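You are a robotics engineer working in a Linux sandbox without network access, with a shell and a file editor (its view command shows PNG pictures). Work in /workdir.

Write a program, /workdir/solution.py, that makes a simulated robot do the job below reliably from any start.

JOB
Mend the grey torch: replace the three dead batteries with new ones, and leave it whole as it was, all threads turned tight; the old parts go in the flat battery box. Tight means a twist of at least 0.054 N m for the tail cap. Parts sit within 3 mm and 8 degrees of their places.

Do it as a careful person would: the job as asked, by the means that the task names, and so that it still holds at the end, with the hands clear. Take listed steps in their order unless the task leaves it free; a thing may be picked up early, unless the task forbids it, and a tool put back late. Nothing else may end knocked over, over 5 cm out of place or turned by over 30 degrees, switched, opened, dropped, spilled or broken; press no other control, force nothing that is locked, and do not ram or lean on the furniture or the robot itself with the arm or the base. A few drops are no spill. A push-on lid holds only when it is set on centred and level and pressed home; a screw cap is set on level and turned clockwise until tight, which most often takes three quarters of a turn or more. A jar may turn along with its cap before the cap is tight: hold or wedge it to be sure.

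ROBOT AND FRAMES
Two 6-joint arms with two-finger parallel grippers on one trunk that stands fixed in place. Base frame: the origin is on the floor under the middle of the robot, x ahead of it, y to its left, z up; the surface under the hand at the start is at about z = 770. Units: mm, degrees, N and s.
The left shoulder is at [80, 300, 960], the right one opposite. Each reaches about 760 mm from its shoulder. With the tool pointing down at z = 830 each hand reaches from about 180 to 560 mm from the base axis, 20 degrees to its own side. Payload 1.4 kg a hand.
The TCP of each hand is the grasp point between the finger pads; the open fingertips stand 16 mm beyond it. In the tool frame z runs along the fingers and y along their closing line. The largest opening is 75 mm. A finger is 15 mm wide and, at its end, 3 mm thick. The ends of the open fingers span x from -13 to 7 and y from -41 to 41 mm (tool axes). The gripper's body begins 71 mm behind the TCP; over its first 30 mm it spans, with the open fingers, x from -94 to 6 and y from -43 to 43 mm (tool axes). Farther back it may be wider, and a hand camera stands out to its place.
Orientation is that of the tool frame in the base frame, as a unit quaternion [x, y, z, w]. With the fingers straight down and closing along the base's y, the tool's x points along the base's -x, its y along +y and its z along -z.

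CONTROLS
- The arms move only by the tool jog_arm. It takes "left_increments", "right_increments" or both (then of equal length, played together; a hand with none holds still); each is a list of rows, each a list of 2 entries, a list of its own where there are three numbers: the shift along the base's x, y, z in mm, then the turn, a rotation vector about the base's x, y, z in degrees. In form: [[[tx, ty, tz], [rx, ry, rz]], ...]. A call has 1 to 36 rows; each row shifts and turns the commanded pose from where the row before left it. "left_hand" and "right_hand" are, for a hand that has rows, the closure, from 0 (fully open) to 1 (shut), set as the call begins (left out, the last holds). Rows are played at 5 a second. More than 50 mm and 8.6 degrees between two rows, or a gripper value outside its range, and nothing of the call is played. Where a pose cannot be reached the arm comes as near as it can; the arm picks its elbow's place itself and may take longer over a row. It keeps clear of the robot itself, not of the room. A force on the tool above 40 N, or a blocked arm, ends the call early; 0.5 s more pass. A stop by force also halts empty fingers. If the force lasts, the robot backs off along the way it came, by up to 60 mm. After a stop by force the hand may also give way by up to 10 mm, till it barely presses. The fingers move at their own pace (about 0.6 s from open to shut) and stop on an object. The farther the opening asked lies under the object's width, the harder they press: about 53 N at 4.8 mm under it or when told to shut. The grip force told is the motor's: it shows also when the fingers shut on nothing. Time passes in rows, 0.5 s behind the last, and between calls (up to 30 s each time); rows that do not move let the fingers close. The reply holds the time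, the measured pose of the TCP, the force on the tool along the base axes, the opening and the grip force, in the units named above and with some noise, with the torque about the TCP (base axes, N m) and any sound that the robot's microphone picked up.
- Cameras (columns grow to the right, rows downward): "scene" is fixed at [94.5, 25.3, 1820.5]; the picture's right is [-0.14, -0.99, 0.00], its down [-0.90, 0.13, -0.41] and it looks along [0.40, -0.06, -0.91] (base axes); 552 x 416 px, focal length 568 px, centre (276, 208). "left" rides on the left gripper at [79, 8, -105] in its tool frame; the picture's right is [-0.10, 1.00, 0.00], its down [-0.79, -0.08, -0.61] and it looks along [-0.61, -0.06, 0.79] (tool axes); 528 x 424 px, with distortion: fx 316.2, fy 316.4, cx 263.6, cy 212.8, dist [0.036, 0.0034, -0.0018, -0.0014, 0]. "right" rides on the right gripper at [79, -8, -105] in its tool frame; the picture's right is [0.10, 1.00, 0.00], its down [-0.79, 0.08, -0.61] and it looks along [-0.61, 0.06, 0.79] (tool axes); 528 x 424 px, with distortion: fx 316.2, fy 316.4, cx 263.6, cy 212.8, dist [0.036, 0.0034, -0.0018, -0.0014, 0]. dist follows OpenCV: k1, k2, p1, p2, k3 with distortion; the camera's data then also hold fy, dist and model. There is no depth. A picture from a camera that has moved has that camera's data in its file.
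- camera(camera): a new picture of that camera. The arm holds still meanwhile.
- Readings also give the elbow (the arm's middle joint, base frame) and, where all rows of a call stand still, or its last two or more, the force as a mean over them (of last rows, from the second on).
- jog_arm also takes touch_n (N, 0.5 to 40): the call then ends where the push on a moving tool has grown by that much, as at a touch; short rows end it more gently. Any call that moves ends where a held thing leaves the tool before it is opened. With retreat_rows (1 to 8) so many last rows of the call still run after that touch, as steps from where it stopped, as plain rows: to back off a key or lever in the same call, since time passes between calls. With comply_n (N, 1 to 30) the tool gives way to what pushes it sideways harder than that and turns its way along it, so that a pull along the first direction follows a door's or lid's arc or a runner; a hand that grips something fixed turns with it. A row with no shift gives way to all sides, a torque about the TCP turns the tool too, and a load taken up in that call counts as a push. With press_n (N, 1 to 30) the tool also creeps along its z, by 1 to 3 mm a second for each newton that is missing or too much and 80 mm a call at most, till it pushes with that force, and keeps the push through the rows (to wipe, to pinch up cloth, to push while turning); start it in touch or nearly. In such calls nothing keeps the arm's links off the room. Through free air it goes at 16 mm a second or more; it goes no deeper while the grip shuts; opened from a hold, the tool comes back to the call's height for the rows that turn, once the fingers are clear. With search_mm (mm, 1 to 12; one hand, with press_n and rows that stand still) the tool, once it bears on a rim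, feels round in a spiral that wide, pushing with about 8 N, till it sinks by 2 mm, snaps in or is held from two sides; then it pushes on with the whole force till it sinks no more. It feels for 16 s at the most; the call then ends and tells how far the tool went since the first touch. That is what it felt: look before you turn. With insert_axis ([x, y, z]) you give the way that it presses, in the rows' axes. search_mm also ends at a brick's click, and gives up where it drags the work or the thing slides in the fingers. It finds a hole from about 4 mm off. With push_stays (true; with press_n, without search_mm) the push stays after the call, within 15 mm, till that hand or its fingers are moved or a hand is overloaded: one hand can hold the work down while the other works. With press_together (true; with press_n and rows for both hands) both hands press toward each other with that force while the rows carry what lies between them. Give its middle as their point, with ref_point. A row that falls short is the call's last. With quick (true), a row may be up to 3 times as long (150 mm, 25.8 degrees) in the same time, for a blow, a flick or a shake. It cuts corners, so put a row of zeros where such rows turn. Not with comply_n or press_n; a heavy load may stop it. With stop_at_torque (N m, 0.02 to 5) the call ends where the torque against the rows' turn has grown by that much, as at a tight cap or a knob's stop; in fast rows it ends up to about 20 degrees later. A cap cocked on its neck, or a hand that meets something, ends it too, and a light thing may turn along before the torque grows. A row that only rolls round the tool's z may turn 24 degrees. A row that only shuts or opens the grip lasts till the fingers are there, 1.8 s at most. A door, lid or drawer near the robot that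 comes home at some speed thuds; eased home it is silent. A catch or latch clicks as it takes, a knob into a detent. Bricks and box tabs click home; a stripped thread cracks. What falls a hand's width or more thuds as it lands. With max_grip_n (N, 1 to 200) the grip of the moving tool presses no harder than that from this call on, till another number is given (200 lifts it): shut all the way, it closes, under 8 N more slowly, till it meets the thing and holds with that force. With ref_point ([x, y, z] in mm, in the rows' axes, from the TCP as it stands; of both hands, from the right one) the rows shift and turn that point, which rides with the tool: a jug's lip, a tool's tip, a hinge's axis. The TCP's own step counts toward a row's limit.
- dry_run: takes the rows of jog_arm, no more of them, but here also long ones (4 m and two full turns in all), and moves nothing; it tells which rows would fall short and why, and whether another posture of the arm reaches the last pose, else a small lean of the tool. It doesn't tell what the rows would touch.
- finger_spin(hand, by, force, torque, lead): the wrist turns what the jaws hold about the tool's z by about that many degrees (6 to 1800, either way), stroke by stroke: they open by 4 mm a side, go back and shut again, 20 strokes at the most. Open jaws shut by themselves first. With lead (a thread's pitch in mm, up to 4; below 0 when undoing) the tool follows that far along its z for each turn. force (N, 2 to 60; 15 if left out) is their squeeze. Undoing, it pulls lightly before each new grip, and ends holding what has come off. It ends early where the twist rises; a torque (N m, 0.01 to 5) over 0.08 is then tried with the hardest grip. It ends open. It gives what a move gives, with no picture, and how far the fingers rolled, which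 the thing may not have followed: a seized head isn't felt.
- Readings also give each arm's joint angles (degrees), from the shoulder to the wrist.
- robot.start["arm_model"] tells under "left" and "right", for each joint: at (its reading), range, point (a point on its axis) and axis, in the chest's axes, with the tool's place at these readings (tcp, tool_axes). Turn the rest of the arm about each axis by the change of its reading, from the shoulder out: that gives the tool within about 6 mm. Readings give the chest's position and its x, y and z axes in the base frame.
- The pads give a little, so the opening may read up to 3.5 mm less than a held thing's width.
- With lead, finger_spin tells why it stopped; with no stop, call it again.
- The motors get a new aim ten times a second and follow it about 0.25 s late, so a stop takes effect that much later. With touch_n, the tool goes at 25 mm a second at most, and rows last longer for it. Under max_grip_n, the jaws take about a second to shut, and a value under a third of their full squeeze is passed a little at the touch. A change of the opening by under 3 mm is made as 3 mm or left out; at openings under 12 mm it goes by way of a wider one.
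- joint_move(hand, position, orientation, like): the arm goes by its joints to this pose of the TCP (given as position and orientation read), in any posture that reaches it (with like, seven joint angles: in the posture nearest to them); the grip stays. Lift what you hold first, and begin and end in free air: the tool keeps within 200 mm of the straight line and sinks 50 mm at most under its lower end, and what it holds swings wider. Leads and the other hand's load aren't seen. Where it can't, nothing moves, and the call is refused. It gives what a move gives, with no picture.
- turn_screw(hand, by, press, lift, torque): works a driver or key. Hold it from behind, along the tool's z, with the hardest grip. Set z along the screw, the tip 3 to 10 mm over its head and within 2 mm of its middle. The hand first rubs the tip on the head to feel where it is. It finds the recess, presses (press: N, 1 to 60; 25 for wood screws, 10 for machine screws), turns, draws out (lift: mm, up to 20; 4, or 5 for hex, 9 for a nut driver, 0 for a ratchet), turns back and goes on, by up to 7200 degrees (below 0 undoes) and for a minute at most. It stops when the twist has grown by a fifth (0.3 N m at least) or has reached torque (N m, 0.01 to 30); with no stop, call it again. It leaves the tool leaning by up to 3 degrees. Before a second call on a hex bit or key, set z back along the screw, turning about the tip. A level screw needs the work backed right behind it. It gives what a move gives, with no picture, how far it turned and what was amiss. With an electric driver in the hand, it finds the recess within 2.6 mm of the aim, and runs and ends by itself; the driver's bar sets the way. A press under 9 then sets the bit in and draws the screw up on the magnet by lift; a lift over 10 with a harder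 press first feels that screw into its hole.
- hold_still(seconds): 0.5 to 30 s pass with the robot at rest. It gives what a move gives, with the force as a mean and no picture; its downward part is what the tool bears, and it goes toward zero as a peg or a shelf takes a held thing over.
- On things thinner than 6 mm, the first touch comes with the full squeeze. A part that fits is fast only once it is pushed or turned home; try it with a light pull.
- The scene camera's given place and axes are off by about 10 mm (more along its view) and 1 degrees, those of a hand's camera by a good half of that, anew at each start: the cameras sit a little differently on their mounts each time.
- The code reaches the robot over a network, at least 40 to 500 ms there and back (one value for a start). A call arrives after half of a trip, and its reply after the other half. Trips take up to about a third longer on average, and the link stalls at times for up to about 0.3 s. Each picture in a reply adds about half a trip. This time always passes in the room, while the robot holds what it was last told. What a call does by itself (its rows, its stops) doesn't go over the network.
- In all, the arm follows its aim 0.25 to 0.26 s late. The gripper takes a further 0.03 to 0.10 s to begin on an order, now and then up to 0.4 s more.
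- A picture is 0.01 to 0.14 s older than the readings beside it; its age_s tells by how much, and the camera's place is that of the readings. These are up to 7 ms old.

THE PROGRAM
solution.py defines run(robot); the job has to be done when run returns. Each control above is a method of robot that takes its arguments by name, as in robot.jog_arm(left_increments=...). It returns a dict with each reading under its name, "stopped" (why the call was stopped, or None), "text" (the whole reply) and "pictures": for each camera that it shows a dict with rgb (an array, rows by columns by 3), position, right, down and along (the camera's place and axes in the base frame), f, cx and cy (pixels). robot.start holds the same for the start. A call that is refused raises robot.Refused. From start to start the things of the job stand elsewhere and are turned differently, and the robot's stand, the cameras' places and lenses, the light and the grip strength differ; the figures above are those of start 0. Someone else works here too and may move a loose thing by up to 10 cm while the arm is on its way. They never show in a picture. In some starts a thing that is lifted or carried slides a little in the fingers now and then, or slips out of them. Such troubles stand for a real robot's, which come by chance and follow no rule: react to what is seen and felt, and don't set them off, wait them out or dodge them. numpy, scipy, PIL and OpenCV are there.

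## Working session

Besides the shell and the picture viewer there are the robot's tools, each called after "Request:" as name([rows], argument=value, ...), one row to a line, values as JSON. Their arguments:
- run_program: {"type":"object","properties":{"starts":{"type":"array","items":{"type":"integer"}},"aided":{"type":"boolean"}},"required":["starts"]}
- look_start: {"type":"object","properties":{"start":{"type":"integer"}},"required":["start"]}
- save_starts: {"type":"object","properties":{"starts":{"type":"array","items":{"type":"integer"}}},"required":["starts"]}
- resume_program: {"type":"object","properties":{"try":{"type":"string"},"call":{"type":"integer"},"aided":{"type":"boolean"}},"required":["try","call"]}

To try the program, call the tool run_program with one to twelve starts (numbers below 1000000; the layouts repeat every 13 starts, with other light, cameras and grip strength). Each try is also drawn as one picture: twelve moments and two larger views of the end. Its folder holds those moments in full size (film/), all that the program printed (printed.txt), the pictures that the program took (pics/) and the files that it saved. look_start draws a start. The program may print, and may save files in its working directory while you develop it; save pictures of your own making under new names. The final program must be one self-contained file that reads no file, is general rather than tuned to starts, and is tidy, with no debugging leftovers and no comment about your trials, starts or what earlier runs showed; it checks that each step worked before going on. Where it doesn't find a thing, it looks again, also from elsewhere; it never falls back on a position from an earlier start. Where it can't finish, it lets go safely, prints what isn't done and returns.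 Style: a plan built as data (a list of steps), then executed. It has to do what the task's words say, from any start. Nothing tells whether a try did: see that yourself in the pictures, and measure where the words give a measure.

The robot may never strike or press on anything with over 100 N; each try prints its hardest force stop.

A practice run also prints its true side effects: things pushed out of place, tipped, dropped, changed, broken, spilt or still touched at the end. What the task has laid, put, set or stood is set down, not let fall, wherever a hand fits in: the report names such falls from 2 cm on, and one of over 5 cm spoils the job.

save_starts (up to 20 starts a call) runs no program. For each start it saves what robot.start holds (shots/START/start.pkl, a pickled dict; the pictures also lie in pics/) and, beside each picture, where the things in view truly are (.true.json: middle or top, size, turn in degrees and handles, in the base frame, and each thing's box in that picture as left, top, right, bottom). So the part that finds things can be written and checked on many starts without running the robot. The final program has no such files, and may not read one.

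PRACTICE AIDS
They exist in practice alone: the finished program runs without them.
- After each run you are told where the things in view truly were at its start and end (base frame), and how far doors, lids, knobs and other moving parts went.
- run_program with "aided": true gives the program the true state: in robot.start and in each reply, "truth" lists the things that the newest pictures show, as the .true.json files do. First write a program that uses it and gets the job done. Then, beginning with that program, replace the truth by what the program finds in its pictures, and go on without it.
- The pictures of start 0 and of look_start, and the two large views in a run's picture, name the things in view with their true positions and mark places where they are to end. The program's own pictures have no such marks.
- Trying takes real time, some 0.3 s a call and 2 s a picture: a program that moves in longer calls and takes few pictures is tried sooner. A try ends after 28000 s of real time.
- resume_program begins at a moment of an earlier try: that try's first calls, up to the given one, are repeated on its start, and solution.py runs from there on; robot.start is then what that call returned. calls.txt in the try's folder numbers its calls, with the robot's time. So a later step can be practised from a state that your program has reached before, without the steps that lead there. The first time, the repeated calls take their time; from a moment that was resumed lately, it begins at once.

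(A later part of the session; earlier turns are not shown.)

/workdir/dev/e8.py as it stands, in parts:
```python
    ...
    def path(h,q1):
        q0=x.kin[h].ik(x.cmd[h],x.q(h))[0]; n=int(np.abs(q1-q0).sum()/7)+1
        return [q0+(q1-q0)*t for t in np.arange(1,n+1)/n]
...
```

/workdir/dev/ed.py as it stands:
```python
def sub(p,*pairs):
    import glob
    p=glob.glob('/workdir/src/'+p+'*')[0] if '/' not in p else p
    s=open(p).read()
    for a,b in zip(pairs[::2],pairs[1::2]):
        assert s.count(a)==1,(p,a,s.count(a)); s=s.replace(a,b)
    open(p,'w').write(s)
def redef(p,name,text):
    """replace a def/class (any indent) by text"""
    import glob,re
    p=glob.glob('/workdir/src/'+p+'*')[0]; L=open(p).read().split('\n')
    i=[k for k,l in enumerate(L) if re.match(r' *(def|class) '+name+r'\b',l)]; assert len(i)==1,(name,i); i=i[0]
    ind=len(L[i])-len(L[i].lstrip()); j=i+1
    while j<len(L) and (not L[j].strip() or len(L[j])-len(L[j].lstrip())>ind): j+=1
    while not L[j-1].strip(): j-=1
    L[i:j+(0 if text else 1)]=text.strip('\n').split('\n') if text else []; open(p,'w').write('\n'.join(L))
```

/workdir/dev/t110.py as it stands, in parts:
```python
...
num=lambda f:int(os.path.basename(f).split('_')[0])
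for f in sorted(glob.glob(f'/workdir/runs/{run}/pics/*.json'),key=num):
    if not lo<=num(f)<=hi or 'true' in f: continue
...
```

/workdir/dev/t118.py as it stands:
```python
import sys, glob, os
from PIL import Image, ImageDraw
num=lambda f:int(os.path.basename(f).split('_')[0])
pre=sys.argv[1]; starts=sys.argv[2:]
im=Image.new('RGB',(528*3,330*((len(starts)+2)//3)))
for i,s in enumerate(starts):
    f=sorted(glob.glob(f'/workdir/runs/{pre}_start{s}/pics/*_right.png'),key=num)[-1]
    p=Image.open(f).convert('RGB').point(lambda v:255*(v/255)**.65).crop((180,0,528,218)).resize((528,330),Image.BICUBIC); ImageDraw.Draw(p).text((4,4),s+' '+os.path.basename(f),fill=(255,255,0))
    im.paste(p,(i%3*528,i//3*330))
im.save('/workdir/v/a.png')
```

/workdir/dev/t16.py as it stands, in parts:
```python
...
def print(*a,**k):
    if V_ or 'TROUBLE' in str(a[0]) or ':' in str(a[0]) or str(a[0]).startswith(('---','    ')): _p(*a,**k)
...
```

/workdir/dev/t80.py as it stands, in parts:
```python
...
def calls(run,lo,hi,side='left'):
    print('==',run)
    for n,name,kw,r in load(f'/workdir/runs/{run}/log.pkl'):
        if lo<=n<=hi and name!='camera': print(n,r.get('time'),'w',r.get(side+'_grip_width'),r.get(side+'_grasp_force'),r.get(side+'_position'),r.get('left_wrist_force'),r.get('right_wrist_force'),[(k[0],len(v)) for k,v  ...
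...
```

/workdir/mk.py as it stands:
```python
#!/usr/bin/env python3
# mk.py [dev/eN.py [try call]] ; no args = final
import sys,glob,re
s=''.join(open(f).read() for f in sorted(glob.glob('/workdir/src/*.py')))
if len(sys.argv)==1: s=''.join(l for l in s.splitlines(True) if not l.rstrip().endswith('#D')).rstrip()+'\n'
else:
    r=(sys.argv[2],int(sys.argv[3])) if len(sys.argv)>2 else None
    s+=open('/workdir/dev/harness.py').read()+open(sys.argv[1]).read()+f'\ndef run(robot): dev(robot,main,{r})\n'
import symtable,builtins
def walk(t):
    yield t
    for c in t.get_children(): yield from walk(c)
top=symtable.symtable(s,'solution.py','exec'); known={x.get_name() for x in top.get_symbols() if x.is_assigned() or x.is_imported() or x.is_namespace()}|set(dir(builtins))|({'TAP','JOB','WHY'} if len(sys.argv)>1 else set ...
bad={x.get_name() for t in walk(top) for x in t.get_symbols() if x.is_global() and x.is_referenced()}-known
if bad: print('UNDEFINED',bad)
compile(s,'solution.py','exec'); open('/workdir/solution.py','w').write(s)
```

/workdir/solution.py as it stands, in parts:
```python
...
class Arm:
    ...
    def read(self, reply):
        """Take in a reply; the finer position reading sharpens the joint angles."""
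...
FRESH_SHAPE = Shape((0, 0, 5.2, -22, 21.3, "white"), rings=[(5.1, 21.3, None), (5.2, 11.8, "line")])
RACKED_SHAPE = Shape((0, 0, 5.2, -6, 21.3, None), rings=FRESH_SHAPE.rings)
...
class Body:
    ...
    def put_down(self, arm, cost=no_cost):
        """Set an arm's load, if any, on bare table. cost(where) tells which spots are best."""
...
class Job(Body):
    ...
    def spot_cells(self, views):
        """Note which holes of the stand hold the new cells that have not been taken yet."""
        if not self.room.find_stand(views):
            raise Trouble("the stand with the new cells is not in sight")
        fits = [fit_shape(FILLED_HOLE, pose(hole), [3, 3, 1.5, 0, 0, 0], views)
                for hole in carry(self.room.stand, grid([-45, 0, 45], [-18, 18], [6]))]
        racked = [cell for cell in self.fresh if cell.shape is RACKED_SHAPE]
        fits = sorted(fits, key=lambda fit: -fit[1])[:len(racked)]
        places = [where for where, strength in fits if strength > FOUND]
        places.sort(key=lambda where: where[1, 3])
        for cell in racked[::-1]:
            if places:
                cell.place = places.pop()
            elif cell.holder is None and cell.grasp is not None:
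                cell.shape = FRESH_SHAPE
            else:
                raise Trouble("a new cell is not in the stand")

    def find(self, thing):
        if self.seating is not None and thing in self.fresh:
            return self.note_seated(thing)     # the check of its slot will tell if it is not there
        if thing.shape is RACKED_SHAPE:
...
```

View /workdir/v/a.png

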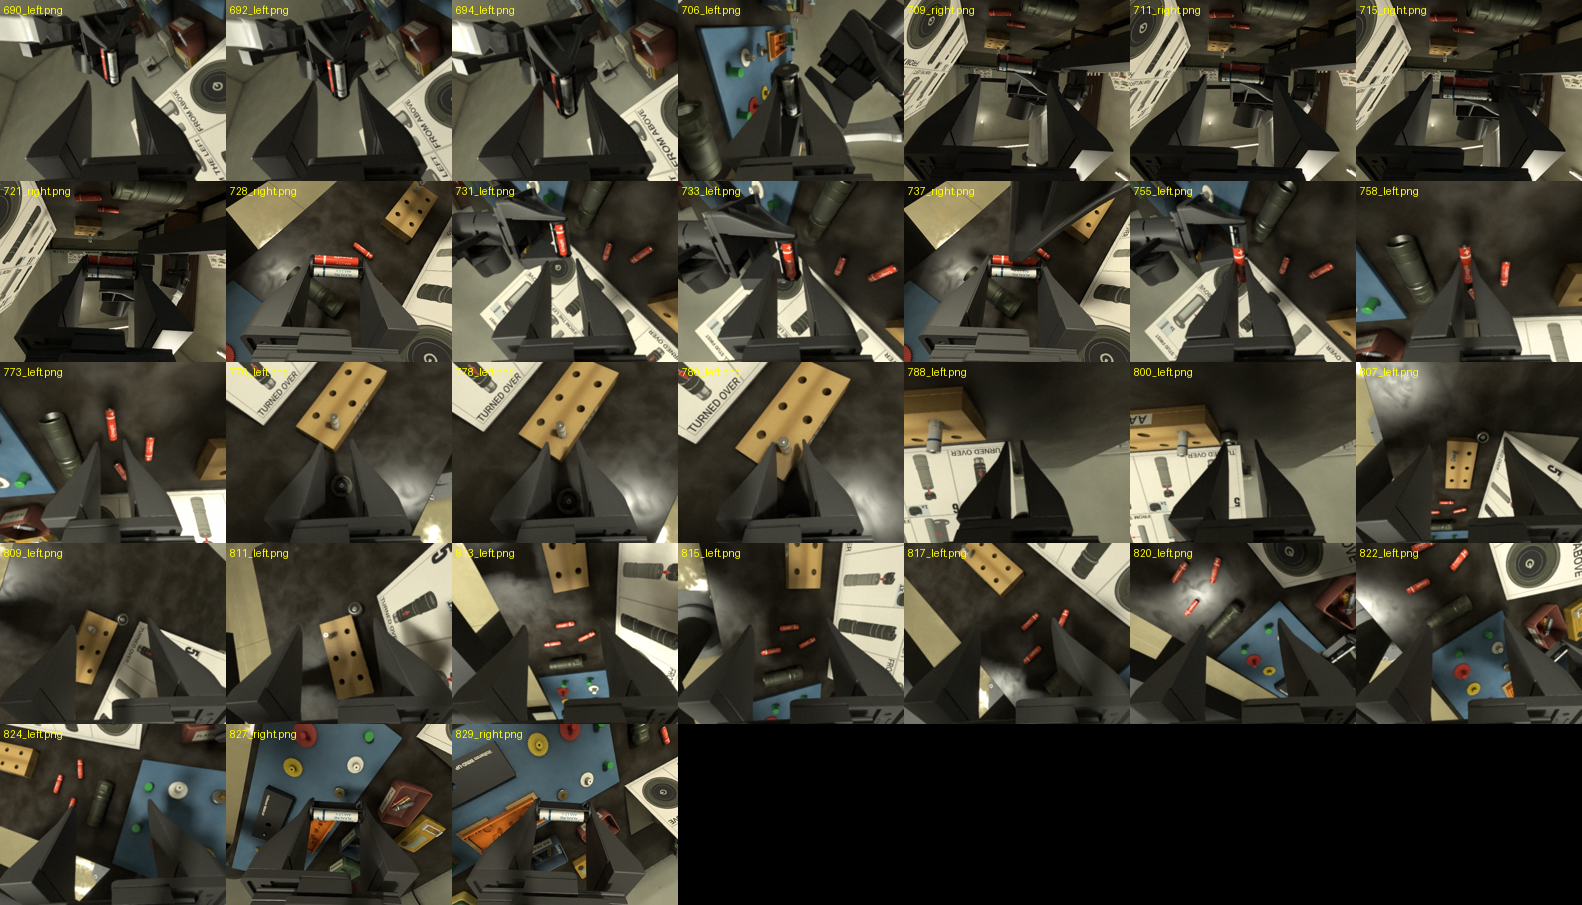

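View /workdir/v/b.png

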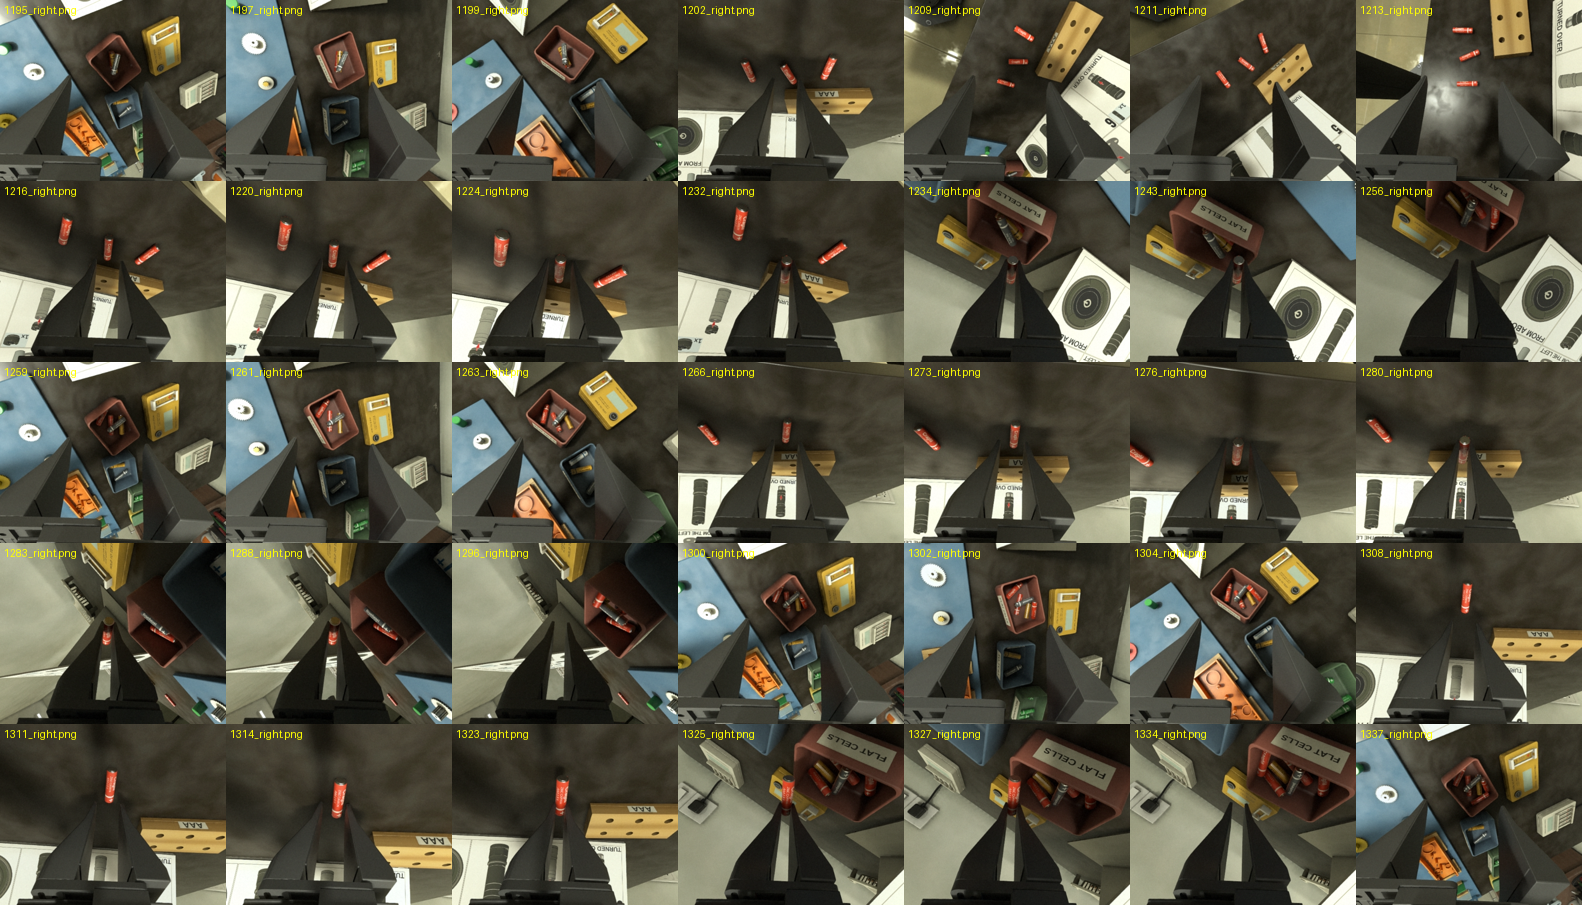

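```bash
cd /workdir; python3 - <<'E'
import sys; sys.path.insert(0,'/workdir/dev')
from ed import *
sub('70','''            cell.shape = FRESH_SHAPE
        self.put_down(self.left)
''','''            cell.shape = FRESH_SHAPE
        try:
            self.put_down(self.left)
        except Lost:
            cell.shape = RACKED_SHAPE          # it may have slid back, so look in the stand first
            raise
''')
import glob,os,time,collections
B=collections.defaultdict(list)
for d in glob.glob('/workdir/runs/0[3-6]*_start*'):
    try:
        ts=[os.path.getmtime(f) for f in glob.glob(d+'/*')+glob.glob(d+'/pics/*.json')[:400]]
        last=open(d+'/calls.txt').read().split('\n')[-2].split()
        B[os.path.basename(d)[:3]].append((min(ts),max(ts),float(last[1])))
    except Exception as e: pass
for k in sorted(B)[-22:]:
    v=B[k]; t0=min(a for a,_,_ in v)
    print(k,len(v),time.strftime('%H:%M',time.gmtime(t0)),[(round((a-t0)/60),round((b-t0)/60),round(s)) for a,b,s in sorted(v)][:10])
E
./mk.py; awk 'length>100' solution.py; diff final_062.py solution.py
```

```text
037 1 00:00 [(0, 29978957, 679)]
038 1 00:00 [(0, 29978963, 596)]
039 1 00:00 [(0, 29978976, 719)]
040 1 00:00 [(0, 29979004, 618)]
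041 1 00:00 [(0, 29979018, 674)]
042 1 00:00 [(0, 29979035, 782)]
043 1 00:00 [(0, 29979046, 794)]
044 9 00:00 [(0, 29979132, 743), (0, 29979135, 745), (0, 29979140, 928), (0, 29979144, 1020), (0, 29979146, 1069), (0, 29979146, 1116), (0, 29979153, 1388), (0, 29979160, 1621), (0, 29979176, 1838)]
046 11 00:00 [(0, 29979409, 796), (0, 29979411, 891), (0, 29979424, 1115), (0, 29979426, 1148), (0, 29979426, 1205), (0, 29979428, 1227), (0, 29979437, 1470), (0, 29979451, 1814), (0, 29979452, 1786), (0, 29979464, 1901)]
047 10 00:00 [(0, 29979641, 1251), (0, 29979651, 1422), (0, 29979652, 1556), (0, 29979655, 1594), (0, 29979655, 1603), (0, 29979666, 1808), (0, 29979671, 1847), (0, 29979673, 1946), (0, 29979682, 2201), (0, 29979688, 2166)]
048 1 00:00 [(0, 29979780, 57)]
049 10 00:00 [(0, 29979844, 533), (0, 29979878, 1393), (0, 29979896, 1707), (0, 29979902, 1937), (0, 29979912, 2097), (0, 29979912, 1936), (0, 29979913, 1889), (0, 29979916, 1908), (0, 29979920, 2077), (0, 29979935, 2365)]
050 10 00:00 [(0, 29980065, 572), (0, 29980068, 705), (0, 29980103, 1672), (0, 29980104, 1480), (0, 29980123, 1814), (0, 29980125, 1832), (0, 29980127, 1969), (0, 29980127, 1885), (0, 29980129, 1991), (0, 29980138, 2253)]
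051 10 00:00 [(0, 29980339, 1329), (0, 29980373, 1741), (0, 29980375, 1736), (0, 29980378, 1824), (0, 29980380, 1936), (0, 29980380, 1930), (0, 29980380, 1973), (0, 29980382, 2017), (0, 29980383, 2081), (0, 29980402, 2576)]
052 10 00:00 [(0, 29980487, 1752), (0, 29980489, 1820), (0, 29980490, 1784), (0, 29980494, 1995), (0, 29980494, 1928), (0, 29980496, 2022), (0, 29980497, 2083), (0, 29980498, 2112), (0, 29980501, 2199), (0, 29980505, 2387)]
053 10 00:00 [(0, 29980609, 1814), (0, 29980612, 1775), (0, 29980616, 1926), (0, 29980617, 2034), (0, 29980618, 2038), (0, 29980622, 2130), (0, 29980624, 2204), (0, 29980629, 2284), (0, 29980630, 2339), (0, 29980718, 2065)]
055 1 00:00 [(0, 29980716, 2955)]
056 1 00:00 [(0, 29980770, 2946)]
057 10 00:00 [(0, 29980816, 1550), (0, 29980833, 1748), (0, 29980834, 1796), (0, 29980836, 1875), (0, 29980840, 1907), (0, 29980842, 2043), (0, 29980842, 1991), (0, 29980845, 2104), (0, 29980846, 2103), (0, 29980853, 2317)]
059 11 00:00 [(0, 29980901, 1420), (0, 29980924, 1722), (0, 29980925, 1724), (0, 29980930, 1827), (0, 29980931, 1891), (0, 29980932, 1957), (0, 29980934, 1950), (0, 29980941, 2004), (0, 29980942, 2277), (0, 29980942, 2208)]
061 10 00:00 [(0, 29980986, 1004), (0, 29981011, 1704), (0, 29981029, 1848), (0, 29981030, 1844), (0, 29981033, 2198), (0, 29981033, 2062), (0, 29981033, 1975), (0, 29981035, 2112), (0, 29981035, 2030), (0, 29981039, 2201)]
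063 10 00:00 [(0, 29981116, 2171), (0, 29981118, 1748), (0, 29981122, 1912), (0, 29981122, 2041), (0, 29981122, 2032), (0, 29981125, 2018), (0, 29981126, 2040), (0, 29981127, 2035), (0, 29981127, 2119), (0, 29981133, 2238)]
2279c2279,2283
<         self.put_down(self.left)
---
>         try:
>             self.put_down(self.left)
>         except Lost:
>             cell.shape = RACKED_SHAPE          # it may have slid back, so look in the stand first
>             raise
```

```bash
cd /workdir && ls && diff final_062.py solution.py; wc -l solution.py
```

```text
__pycache__
dev
final_053.py
final_057.py
final_058.py
final_060.py
final_062.py
fv.py
lg
mk.py
mk.sh
mont.py
pics
runs
shots
sm
solution.py
src
src_044
src_045
src_047
src_049
src_049b
src_050
src_051
src_052
src_053
src_057
src_058
src_060
src_062
start0
sv.py
v
2279c2279,2283
<         self.put_down(self.left)
---
>         try:
>             self.put_down(self.left)
>         except Lost:
>             cell.shape = RACKED_SHAPE          # it may have slid back, so look in the stand first
>             raise
2683 solution.py
```

```bash
cd /workdir && timeout 100 python3 dev/t118.py 063 140 141 142 144 145 147 148 149; ls -la v/a.png; for d in runs/063_start*; do stat -c '%n %w %y' $d; done
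```

```text
-rw-r--r-- 1 agent agent 1640338 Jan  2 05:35 v/a.png
runs/063_start140 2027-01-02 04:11:00.954734799 +0000 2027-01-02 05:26:19.613493857 +0000
runs/063_start141 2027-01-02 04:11:44.353305098 +0000 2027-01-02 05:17:42.109472030 +0000
runs/063_start142 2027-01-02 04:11:41.837304992 +0000 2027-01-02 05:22:20.681483780 +0000
runs/063_start143 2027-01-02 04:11:19.285304041 +0000 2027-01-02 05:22:14.037483499 +0000
runs/063_start144 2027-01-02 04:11:24.293304252 +0000 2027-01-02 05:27:16.977496277 +0000
runs/063_start145 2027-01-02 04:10:57.085303105 +0000 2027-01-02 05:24:34.269489414 +0000
runs/063_start146 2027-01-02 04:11:24.173304247 +0000 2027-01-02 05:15:48.945467257 +0000
runs/063_start147 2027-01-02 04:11:22.105304160 +0000 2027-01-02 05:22:12.161483420 +0000
runs/063_start148 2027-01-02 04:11:00.577303252 +0000 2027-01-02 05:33:28.233511936 +0000
runs/063_start149 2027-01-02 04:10:59.281303197 +0000 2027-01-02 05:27:26.161496664 +0000
```

View /workdir/v/a.png

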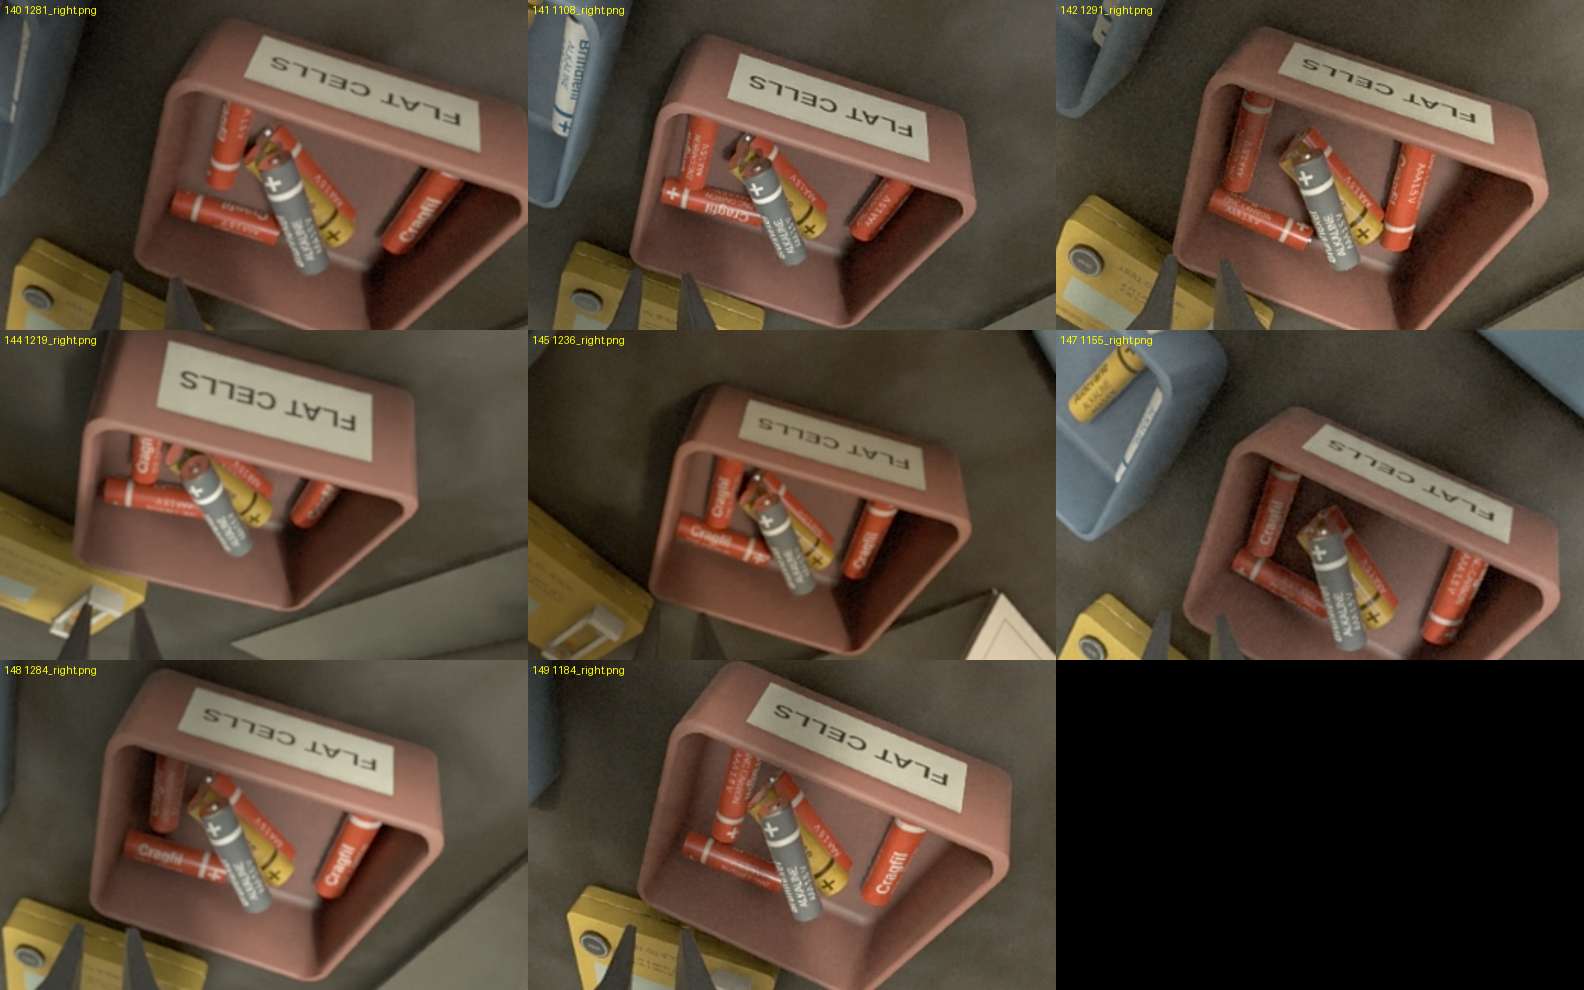

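```bash
cd /workdir && for d in runs/05[3-9]_* runs/06[0-2]_*; do stat -c '%n %w %y' $d | cut -c1-100; done | awk '{print $1, $3, $6}' | head -60; sed -n 2255,2295p solution.py
```

```text
runs/053_start100 19:47:08.676028121 20:57:45.132206808
runs/053_start101 19:47:21.356028656 20:56:43.328204201
runs/053_start102 19:47:21.156028647 21:18:55.000260368
runs/053_start103 19:47:08.948028132 20:51:56.284192094
runs/053_start104 19:47:07.968028091 21:08:39.688234416
runs/053_start105 19:46:55.700027574 20:48:33.192183528
runs/053_start106 19:46:55.592027569 21:03:44.764221976
runs/053_start107 19:46:54.972027543 21:09:30.964236578
runs/053_start108 19:47:07.832028085 20:56:10.560202819
runs/053_start109 19:46:55.132027550 21:02:06.228217820
runs/055_start102 21:19:20.368261438 22:36:20.360456302
runs/056_start102 22:43:34.548474615 23:29:39.036591217
runs/057_start110 23:33:53.164601936 00:41:42.972773593
runs/057_start111 23:33:29.024600917 00:32:54.432751300
runs/057_start112 23:33:29.160600923 00:45:23.396782890
runs/057_start113 23:34:16.040602900 00:39:47.276768713
runs/057_start114 23:34:08.464602581 00:52:36.556801160
runs/057_start115 23:33:54.364601986 00:35:39.872758278
runs/057_start116 23:33:46.220601643 00:16:08.424708869
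runs/057_start117 23:33:28.228600884 00:45:44.124783765
runs/057_start118 23:33:54.000601971 00:42:18.944775110
runs/057_start119 23:33:28.828600909 00:33:31.208752851
runs/059_start116 01:08:24.948841162 01:40:46.836923068
runs/059_start120 01:08:53.788842378 02:22:01.669027452
runs/059_start121 01:08:39.144841761 02:10:18.504997794
runs/059_start122 01:08:54.064842390 02:03:46.056981241
runs/059_start123 01:08:25.160841171 02:14:17.873007890
runs/059_start124 01:08:25.328841178 02:22:14.253027983
runs/059_start125 01:08:39.036841756 02:12:08.373002428
runs/059_start126 01:08:38.048841714 02:04:40.460983535
runs/059_start127 01:08:52.404842320 02:11:03.880999707
runs/059_start128 01:08:39.756841787 02:20:35.581023821
runs/059_start129 01:08:23.776841112 02:23:30.797031211
runs/061_start130 02:39:20.061071249 03:52:31.177256459
runs/061_start131 02:39:38.217072015 03:05:36.349137735
runs/061_start132 02:39:37.353071979 03:53:25.113258734
runs/061_start133 02:39:37.461071983 03:54:53.501262462
runs/061_start134 02:39:19.677071233 03:49:49.129249624
runs/061_start135 02:39:19.933071244 03:55:24.553263772
runs/061_start136 02:39:20.237071257 03:48:32.781246404
runs/061_start137 02:39:37.741071995 03:59:29.001274083
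runs/061_start138 02:39:54.033072682 03:31:08.569202361
runs/061_start139 02:39:53.861072675 03:52:31.949256492
                             (45, 0))
        side_view, own_seat = self.right.look(), self.right.at @ carrier.grip @ seat
        plus = plus_end(carrier.at @ seat, view) + plus_end(own_seat, side_view, in_slot=True)
        if abs(plus) < 0.2:
            raise Trouble("it cannot be seen which way round a dead cell lies")
        if plus < 0:
            self.seats[slot] = seat @ END_OVER_END
        left.jaws(FROM_SLOT.opening)
        left.go(poses(carrier.at, *choice)[0], 1, pace=3)
        self.push(4)
        self.grip(left, cell, FROM_SLOT)
        if left.width < FROM_SLOT.width - 0.3:                      # only the very tips have it
            left.jaws(FROM_SLOT.opening)
            self.push(8)
            self.grip(left, cell, FROM_SLOT)
        grip, self.pulled = inv(left.at) @ carrier.at @ self.seats[slot], (cell, slot)
        if not self.comes_free((7, 10, 13, 16, 20, 25), note):
            raise Trouble("a dead cell sticks in the carrier")
        self.check_grip(left)

    def fetch_cell(self, cell):
        if cell.shape is RACKED_SHAPE:
            self.pick(self.left, cell, BY_TOP)
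            cell.shape = FRESH_SHAPE
        try:
            self.put_down(self.left)
        except Lost:
            cell.shape = RACKED_SHAPE          # it may have slid back, so look in the stand first
            raise

    def lean_along(self, path, force, point):
        """Move the left hand while a point in its frame keeps pushing on the work."""
        left = self.left
        left.play([command + left.strain(q, force, carry(left.forward(q), point))
                   for command, q in zip(left.leading(path), path)], 2)

    def touch_down(self, site, edge, across, dip):
        """Lower an edge of the left hand's load, a pose in its tool, onto a site, a pose on the
        right hand's load. Their z axes point outward, and their x axes to the wall."""
        for _ in range(4):
            for height, within in (4, 0.8), (-1, None):
```

```bash
cd /workdir && grep -n "RACKED_SHAPE\|class Lost\|raise Lost\|except Lost" solution.py; grep -n "def recover\|def find_again\|def refind\|def search\|def pick\|def put_down\|def execute\|def run\|def attempt" solution.py; sed -n 2590,2683p solution.py
```

```text
29:class Lost(Trouble):
1010:RACKED_SHAPE = Shape((0, 0, 5.2, -6, 21.3, None), rings=FRESH_SHAPE.rings)
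1652:        raise Lost(thing)
1706:            raise Lost(thing)
2025:        self.fresh = [Thing("new cell", RACKED_SHAPE, white, left, BY_MIDDLE) for _ in SLOTS]
2046:        racked = [cell for cell in self.fresh if cell.shape is RACKED_SHAPE]
2061:        if thing.shape is RACKED_SHAPE:
2063:        if thing.shape is not RACKED_SHAPE:
2276:        if cell.shape is RACKED_SHAPE:
2281:        except Lost:
2282:            cell.shape = RACKED_SHAPE          # it may have slid back, so look in the stand first
2403:        raise Lost(cell)
1761:    def pick(self, arm, thing, grasp, cost=no_cost):
1788:    def put_down(self, arm, cost=no_cost):
1943:    def recover(self, trouble):
2066:    def recover(self, trouble):
2673:def run(robot):
                raise Trouble("the flat battery box was not where it should be")
            self.room.box = where
            right.settle(raised(tool(*choice), (right.at - tool(*choice))[2, 3]), within)
            right.go(raised(tool(*choice), rise), pace=3)
        way_out = right.solve(raised(tool(*choice), np.arange(5, 46, 5)))
        self.note_stowed(cell)
        for rise in 12, 6, 0:
            right.go_on(raised(tool(*choice), rise))
        right.jaws(12.7)
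        right.follow(way_out, 2)
        self.check_boxed(cell, berth)

    def check_boxed(self, cell, berth):
        """See that a cell lies in the box or, if its place there is hidden, not beside it."""
        def shows(view):
            view.loads.append((BOX_SHAPE, box))
            guesses = [box @ placed(*berth[:2], HEAP[0][2, 3], berth[2] + off, 0)
                       for off in (0, -15, 15)]
            return any(self.fit_resting(cell, guess, [view], 5)[1] > FOUND for guess in guesses)

        box = self.room.box
        if not shows(self.right.look()):
            views = self.scan(self.right, box[:3, 3])
            if (not any(map(shows, views)) and self.spot(cell, views)
                    and norm((cell.at - box)[:2, 3]) < 110):
                self.things.append(cell)
                raise Trouble("a dead cell has fallen beside the box")

    def clear_hands(self):
        for arm in self.arms:
            self.put_down(arm)
            self.travel(arm, arm.forward(HOME))
            arm.jaws(75)


# ---------------------------------------------------------------- the plan

def make_plan(job):
    """The steps: what each is called, what it does and, for those that must not be done
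    twice, how to tell that it is done although it ended in trouble."""
    def loose(thing, wanted=True):
        return lambda: (thing in job.things) == wanted

    plan = [("calibrate the arms", job.calibrate, None),
            ("find the torch and the new cells", job.take_stock, None),
            ("take the torch", job.take_torch, None),
            ("unscrew the tail cap", job.unscrew_cap, loose(job.cap)),
            ("set the tail cap aside", job.park_cap, None),
            ("take out the carrier", job.take_out_carrier, loose(job.carrier))]
    for number, (dead, fresh) in enumerate(zip(job.dead, job.fresh), 1):
        plan += [(f"pull out dead cell {number}", partial(job.pull_cell, dead), loose(dead)),
                 (f"lay dead cell {number} aside", partial(job.put_down, job.left), None),
                 (f"fetch new cell {number}", partial(job.fetch_cell, fresh), None),
                 (f"put in new cell {number}", partial(job.put_in_cell, fresh), None)]
    plan += [("put the carrier back", job.put_carrier_back, None),
             ("screw the tail cap tight", job.screw_cap, None),
             ("free the right hand", job.hold_torch_aside, None),
             ("find the flat battery box", job.find_box, None)]
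    for number, (dead, berth) in enumerate(zip(job.dead, BERTHS), 1):
        plan += [(f"box dead cell {number}", partial(job.box_cell, dead, berth),
                  loose(dead, False))]
    return plan + [("stand the torch up in its place", job.stand_torch, None),
                   ("take the hands clear", job.clear_hands, None)]


def carry_out(job, name, action, is_done):
    """Try a step again and again, and sort things out in between. Tells whether it worked."""
    trouble, job.squeeze = None, 0
    for attempt in range(12):
        try:
            if trouble is not None:
                job.recover(trouble)
            if is_done is None or not is_done():
                if attempt in (3, 6, 9):
                    job.empty_hands()
                action()
            return True
        except (Trouble, ValueError) as error:
            trouble = error
            print(f"{name}: {trouble}")
    return False


def run(robot):
    job = Job(robot)
    plan = make_plan(job)
    while plan and carry_out(job, *plan[0]):
        plan.pop(0)
    if plan:
        job.missing.clear()
        carry_out(job, "let go", job.clear_hands, None)
        print("Not done:", "; ".join(name for name, _, _ in plan))
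    else:
        print("The torch is mended, and its dead cells are in the flat battery box.")
```

```bash
cd /workdir && for s in 140 141 142 143 144 145 146 147 148 149; do echo "== $s"; tail -n 6 runs/063_start$s/printed.txt | cut -c1-170; done
```

```text
== 140
fetch new cell 3: the new cell is not where it should be
The tail cap stops at a twist of 0.34 N m.
box dead cell 2: the dead cell is not where it should be
The torch is mended, and its dead cells are in the flat battery box.
== 141
The tail cap stops at a twist of 0.37 N m.
The torch is mended, and its dead cells are in the flat battery box.
== 142
pull out dead cell 2: stopped in row 5 (left hand): the held thing left the tool; the commanded pose is now the measured one
pull out dead cell 2: stopped in row 5 (left hand): the held thing left the tool; the commanded pose is now the measured one
The tail cap stops at a twist of 0.23 N m.
The torch is mended, and its dead cells are in the flat battery box.
== 143
find the torch and the new cells: the stand with the new cells is not in sight
find the torch and the new cells: the stand with the new cells is not in sight
put the carrier back: the torch is not where it should be
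The tail cap stops at a twist of 0.49 N m.
box dead cell 1: the dead cell is not where it should be
The torch is mended, and its dead cells are in the flat battery box.
== 144
The tail cap stops at a twist of 0.42 N m.
The torch is mended, and its dead cells are in the flat battery box.
== 145
The tail cap stops at a twist of 0.36 N m.
The torch is mended, and its dead cells are in the flat battery box.
== 146
put in new cell 3: there is no room or reach to pick up the new cell
put in new cell 3: there is no room or reach to pick up the new cell
put in new cell 3: the carrier is not where it should be
put in new cell 3: there is no room or reach to pick up the new cell
put in new cell 3: there is no room or reach to pick up the new cell
Not done: put in new cell 3; put the carrier back; screw the tail cap tight; free the right hand; find the flat battery box; box dead cell 1; box dead cell 2; box dead ce
== 147
The tail cap stops at a twist of 0.27 N m.
The torch is mended, and its dead cells are in the flat battery box.
== 148
The tail cap stops at a twist of 0.29 N m.
The torch is mended, and its dead cells are in the flat battery box.
== 149
The tail cap stops at a twist of 0.33 N m.
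The torch is mended, and its dead cells are in the flat battery box.
```

```bash
cd /workdir && cat runs/063_start146/printed.txt | cut -c1-170; sed -n 1630,1712p solution.py; sed -n 1788,1835p solution.py; sed -n 1943,1975p solution.py; sed -n 2040,2095p solution.py
```

```text
fetch new cell 3: the new cell is not where it should be
put in new cell 3: there is no room or reach to pick up the new cell
put in new cell 3: there is no room or reach to pick up the new cell
put in new cell 3: there is no room or reach to pick up the new cell
put in new cell 3: the carrier is not where it should be
put in new cell 3: the new cell is not where it should be
put in new cell 3: there is no room or reach to pick up the new cell
put in new cell 3: there is no room or reach to pick up the new cell
put in new cell 3: there is no room or reach to pick up the new cell
put in new cell 3: there is no room or reach to pick up the new cell
put in new cell 3: the carrier is not where it should be
put in new cell 3: there is no room or reach to pick up the new cell
put in new cell 3: there is no room or reach to pick up the new cell
Not done: put in new cell 3; put the carrier back; screw the tail cap tight; free the right hand; find the flat battery box; box dead cell 1; box dead cell 2; box dead ce
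                    for where, strength in fits]
        where, strength = max(fits, key=lambda fit: fit[1] + 0.1 * fit[0][:3, 2] @ axis,
                              default=(np.eye(4), 0))
        least = CELL_FOUND if shape in (DEAD_SHAPE, FRESH_SHAPE) else FOUND
        if shape is DEAD_SHAPE and self.room.leeway(where[:3, 3]) > 15:
            least *= 0.7                       # only the clutter holds other red things
        if strength > least:
            thing.seen_at(where)
        return strength > least

    def find(self, thing):
        """Look for a resting thing where it was last, and then all over the table."""
        places = [] if thing.at is None else [thing.at[:2, 3]]
        for place in places + [(380, 200), (400, 20), (400, -160), (400, 370)]:
            arm = max(self.arms, key=lambda arm: arm.sign * place[1] + 200 * (arm.load is None))
            try:
                views = self.scan(arm, place)
            except Trouble:
                views = self.scan(arm.other, place)
            if self.spot(thing, views):
                thing.doubt = 360
                return
        raise Lost(thing)

    def fit_held(self, thing, guess, views):
        """A thing slides and swivels between the fingers. One picture tells its distance
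        poorly, so the likeliest place on the ray is taken."""
        def fit(slide, swivel):
            start = pivot @ spin(swivel * EY) @ inv(pivot) @ back(guess, slide)
            where, strength = fit_shape(thing.shape, start, np.r_[shifts, turns], views, pivot)
            ray = unit(where[:3, 3] - views[0].camera[:3, 3])
            way, miss = np.array([ray, (where - start)[:3, 3]]) @ tool[:3, :3] / shifts
            return moved(where, -ray * (way @ miss) / (way @ way)), strength

        def best(slides, swivels, key=lambda each: each[1]):
            return max(itertools.starmap(fit, grid(slides, swivels)), key=key)

        def evidence(each):                    # seen end on, the torch shows few but strong edges
            return each[1] * len(Outline(thing.shape, each[0], views[0], 1).points)

        lengthwise, tool = np.abs(thing.grip[:3, 2]), thing.holder.at
        own, pivot = views[0].side == thing.holder.side, back(tool, -8)
        shifts = np.hypot([2, 1, 1.5] if own else 2.5, 3.5 * lengthwise * (1 - EY))
        turns = [1, 3, 1] * (1 - lengthwise)
        near = best([0], [0, 10, 20] if own and thing.grasp is BY_BARREL else [0])
        if near[1] < 0.45 and thing.grasp in (BY_WAIST, FOR_TURNING):
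            far = best(range(-12, 13, 6), range(-20, 21, 10))
            return far if far[1] > max(near[1] + 0.1, 0.38) else near
        if near[1] < 0.45 and own and thing.grasp is BY_TAIL:
            far = best([-4, 0, 4], range(-60, 61, 8), evidence)
            return far if evidence(far) > max(1.5 * evidence(near), 26) else near
        return near

    def measure(self, thing, view, needed=True):
        """Correct a thing's pose from a picture in which it should be about where expected.
        Returns how strongly it shows there."""
        if thing.holder is None:
            fit, guess, least = self.fit_resting, thing.at, FOUND * 0.8
        else:
            fit, guess, least = self.fit_held, thing.holder.at @ thing.squared(), FOUND / 2
        own = thing.holder is not None and thing.holder.side == view.side
        by_ends = thing.holder is not None and thing.grasp is BY_ENDS
        turned, doubt, shift = 0, 0, np.zeros(3)
        if thing.shape.fins:
            doubt = np.hypot(thing.doubt, 1.5 if by_ends and not own else 5)
            turned, doubt, shift = fit_turn(thing.shape, guess, doubt, view,
                                            own and by_ends and thing.rolled)
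        where, strength = moved(guess, shift) @ twirl(turned), 1
        if not (own and by_ends):              # that grasp leaves nothing else in doubt
            where, strength = fit(thing, where, [view])
        if strength > least:
            thing.seen_at(where)
            thing.doubt = doubt
            if thing.holder is not None:
                thing.grip = thing.sighted if own else thing.grip @ twirl(turned)
        elif needed:
            raise Lost(thing)
        return strength * (strength > least)

    def measure_both(self, *points):
        """Find how a point of the left hand's load stands to one of the right hand's load.
        Each camera counts for little along its own line of sight. Returns the last picture."""
        def places():
    def put_down(self, arm, cost=no_cost):
        """Set an arm's load, if any, on bare table. cost(where) tells which spots are best."""
        def lay_out(x, y, rise, bearing, swivel, share):
            where = placed(x, y, height, bearing, 90 * upright)
            tool = aim(raised(where, np.maximum(rise, 0)), thing.grip, swivel)
            later = aim(where, next_grasp.grip(share), swivel * upright)
            return (cost(where) + self.crowding(thing, where) + 5 * np.abs(tool[:, 2, 1])
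                    + tips_above(self.room.top - 2, tool, arm.width + 12) + np.maximum(rise, 0),
                    [{arm: each} for each in (tool, back(tool, 55), raised(tool, 40))]
                    + [{thing.taker: later}, {thing.taker: back(later, 55)}])

        thing = arm.load
        if thing is None:
            return
        upright = thing.usual in UPRIGHT and bool(thing.grip[2, 2] < -0.55)
        next_grasp = FOR_RIGHTING if thing.usual is BY_CAP and not upright else thing.usual
        height = self.room.top + (-thing.shape.low if upright else thing.shape.radius)
        x, y, rise, bearing, swivel, _ = self.choose(
            [(self.room.edge, 520), (-220, 420), (-20, 10), (-180, 180),
             (-180, 180) if upright else (-12, 12), (0, 1)],
            lay_out, thing.usual.opening, [thing], f"set down the {thing.name}")
        where = placed(x, y, height + max(rise, 0), bearing, 90 * upright)
        self.set_down(arm, aim(where, thing.grip, swivel))

    def crowding(self, thing, where):
        """A cost for leaving a thing near others, far out, or where it may roll off the table."""
        balls = place_balls(where, thing.shape.balls)
        gaps = [(self.room.leeway(balls[..., :3]) - balls[..., 3]).min(-1)]
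        gaps += [ball_gap(balls, place_balls(each.at, each.shape.balls)) - 8
                 for each in self.things if each is not thing and each.holder is None]
        x = where[:, 0, 3]
        remote = np.maximum(self.room.edge + 110 - x, 0) + np.maximum(x - 470, 0)
        return shortfall(np.min(gaps, 0), 8, 40) + remote / 60 + np.abs(where[:, 1, 2])

    def set_down(self, arm, goal):
        """Lower the load to the tool pose goal. The fingers first fence it in till it is still."""
        thing = arm.load
        self.make_way(arm.other, goal, back(goal, 70))
        self.travel(arm, raised(goal, 35))
        where = goal @ thing.grip
        self.check_grip(arm)
        goal = where @ inv(thing.grip)
        try:
            arm.go(raised(goal, 5), pace=8)
            for height, within in (5, 1.5), (0.5, 0.8):
                arm.settle(raised(goal, height), within, tries=5)
        except Trouble:
            if arm.width < arm.held_width - 5 or norm((goal - arm.at)[:3, 3]) > 13:
    def recover(self, trouble):
        """Part the hands, and look for what has slipped from them or is not where it was."""
        for arm in self.arms:
            arm.anchor()
        if self.room is None:
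            return
        self.squeeze = min(self.squeeze + 4 * isinstance(trouble, OutOfReach), 28)
        if isinstance(trouble, Lost) and trouble.thing in self.things and not trouble.thing.holder:
            self.missing.add(trouble.thing)
        self.left.held_width = self.right.held_width = 0
        self.relax()
        for arm in self.arms:
            if arm.load is not None and arm.width < 4:
                self.missing.add(arm.load)
                arm.load.pass_to(None)
        for arm in sorted(self.arms, key=lambda arm: arm.load is not None):
            if arm.load is None:
                arm.jaws(min(arm.width + 6, 75))
            if self.clearance({arm: arm.true_q[None], arm.other: arm.other.true_q}) < 12:
                if arm.load is not None and arm.other.load is None:
                    arm.go(raised(arm.at, 40), pace=8)
                else:
                    arm.back_off(45)
        for arm in self.arms:
            if arm.load is not None and arm.width < arm.load.grasp.width - 5:
                self.put_down(arm)
            arm.held_width = arm.width
        for thing in list(self.missing):
            self.find(thing)
            self.missing.remove(thing)


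# ---------------------------------------------------------------- the steps of the job
    def spot_cells(self, views):
        """Note which holes of the stand hold the new cells that have not been taken yet."""
        if not self.room.find_stand(views):
            raise Trouble("the stand with the new cells is not in sight")
        fits = [fit_shape(FILLED_HOLE, pose(hole), [3, 3, 1.5, 0, 0, 0], views)
                for hole in carry(self.room.stand, grid([-45, 0, 45], [-18, 18], [6]))]
        racked = [cell for cell in self.fresh if cell.shape is RACKED_SHAPE]
        fits = sorted(fits, key=lambda fit: -fit[1])[:len(racked)]
        places = [where for where, strength in fits if strength > FOUND]
        places.sort(key=lambda where: where[1, 3])
        for cell in racked[::-1]:
            if places:
                cell.place = places.pop()
            elif cell.holder is None and cell.grasp is not None:
                cell.shape = FRESH_SHAPE
            else:
                raise Trouble("a new cell is not in the stand")

    def find(self, thing):
        if self.seating is not None and thing in self.fresh:
            return self.note_seated(thing)     # the check of its slot will tell if it is not there
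        if thing.shape is RACKED_SHAPE:
            self.spot_cells(self.scan(self.left, self.room.stand[:3, 3]))
        if thing.shape is not RACKED_SHAPE:
            super().find(thing)

    def recover(self, trouble):
        """Also see whether a dead cell has sprung from its slot and from the fingers at once."""
        super().recover(trouble)
        (cell, slot), self.pulled = self.pulled or (None, None), None
        if cell and self.paints[slot] == "red" and self.right.load is self.carrier:
            cell.place = self.right.at @ self.carrier.grip @ self.seats[slot]
            if redness(cell.place, self.right.look()) < 0.25:
                self.things.append(cell)
                self.note_slot(slot, None)
                super().recover(Lost(cell))

    def note_loose(self, part, grip):
        """Note that a part has come loose in the left hand."""
        part.place = self.left.at @ grip
        part.pass_to(self.left)
        self.things.append(part)

    def note_stowed(self, part):
        """Note that a part is no longer loose."""
        part.pass_to(None)
        self.things.remove(part)

    def empty_hands(self):
        """Set everything down, to take it afresh, unless a cell lies loose in the carrier."""
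        if self.seating is None:
            for arm in self.arms:
                self.put_down(arm)

    def take_torch(self):
        torch = self.torch
```

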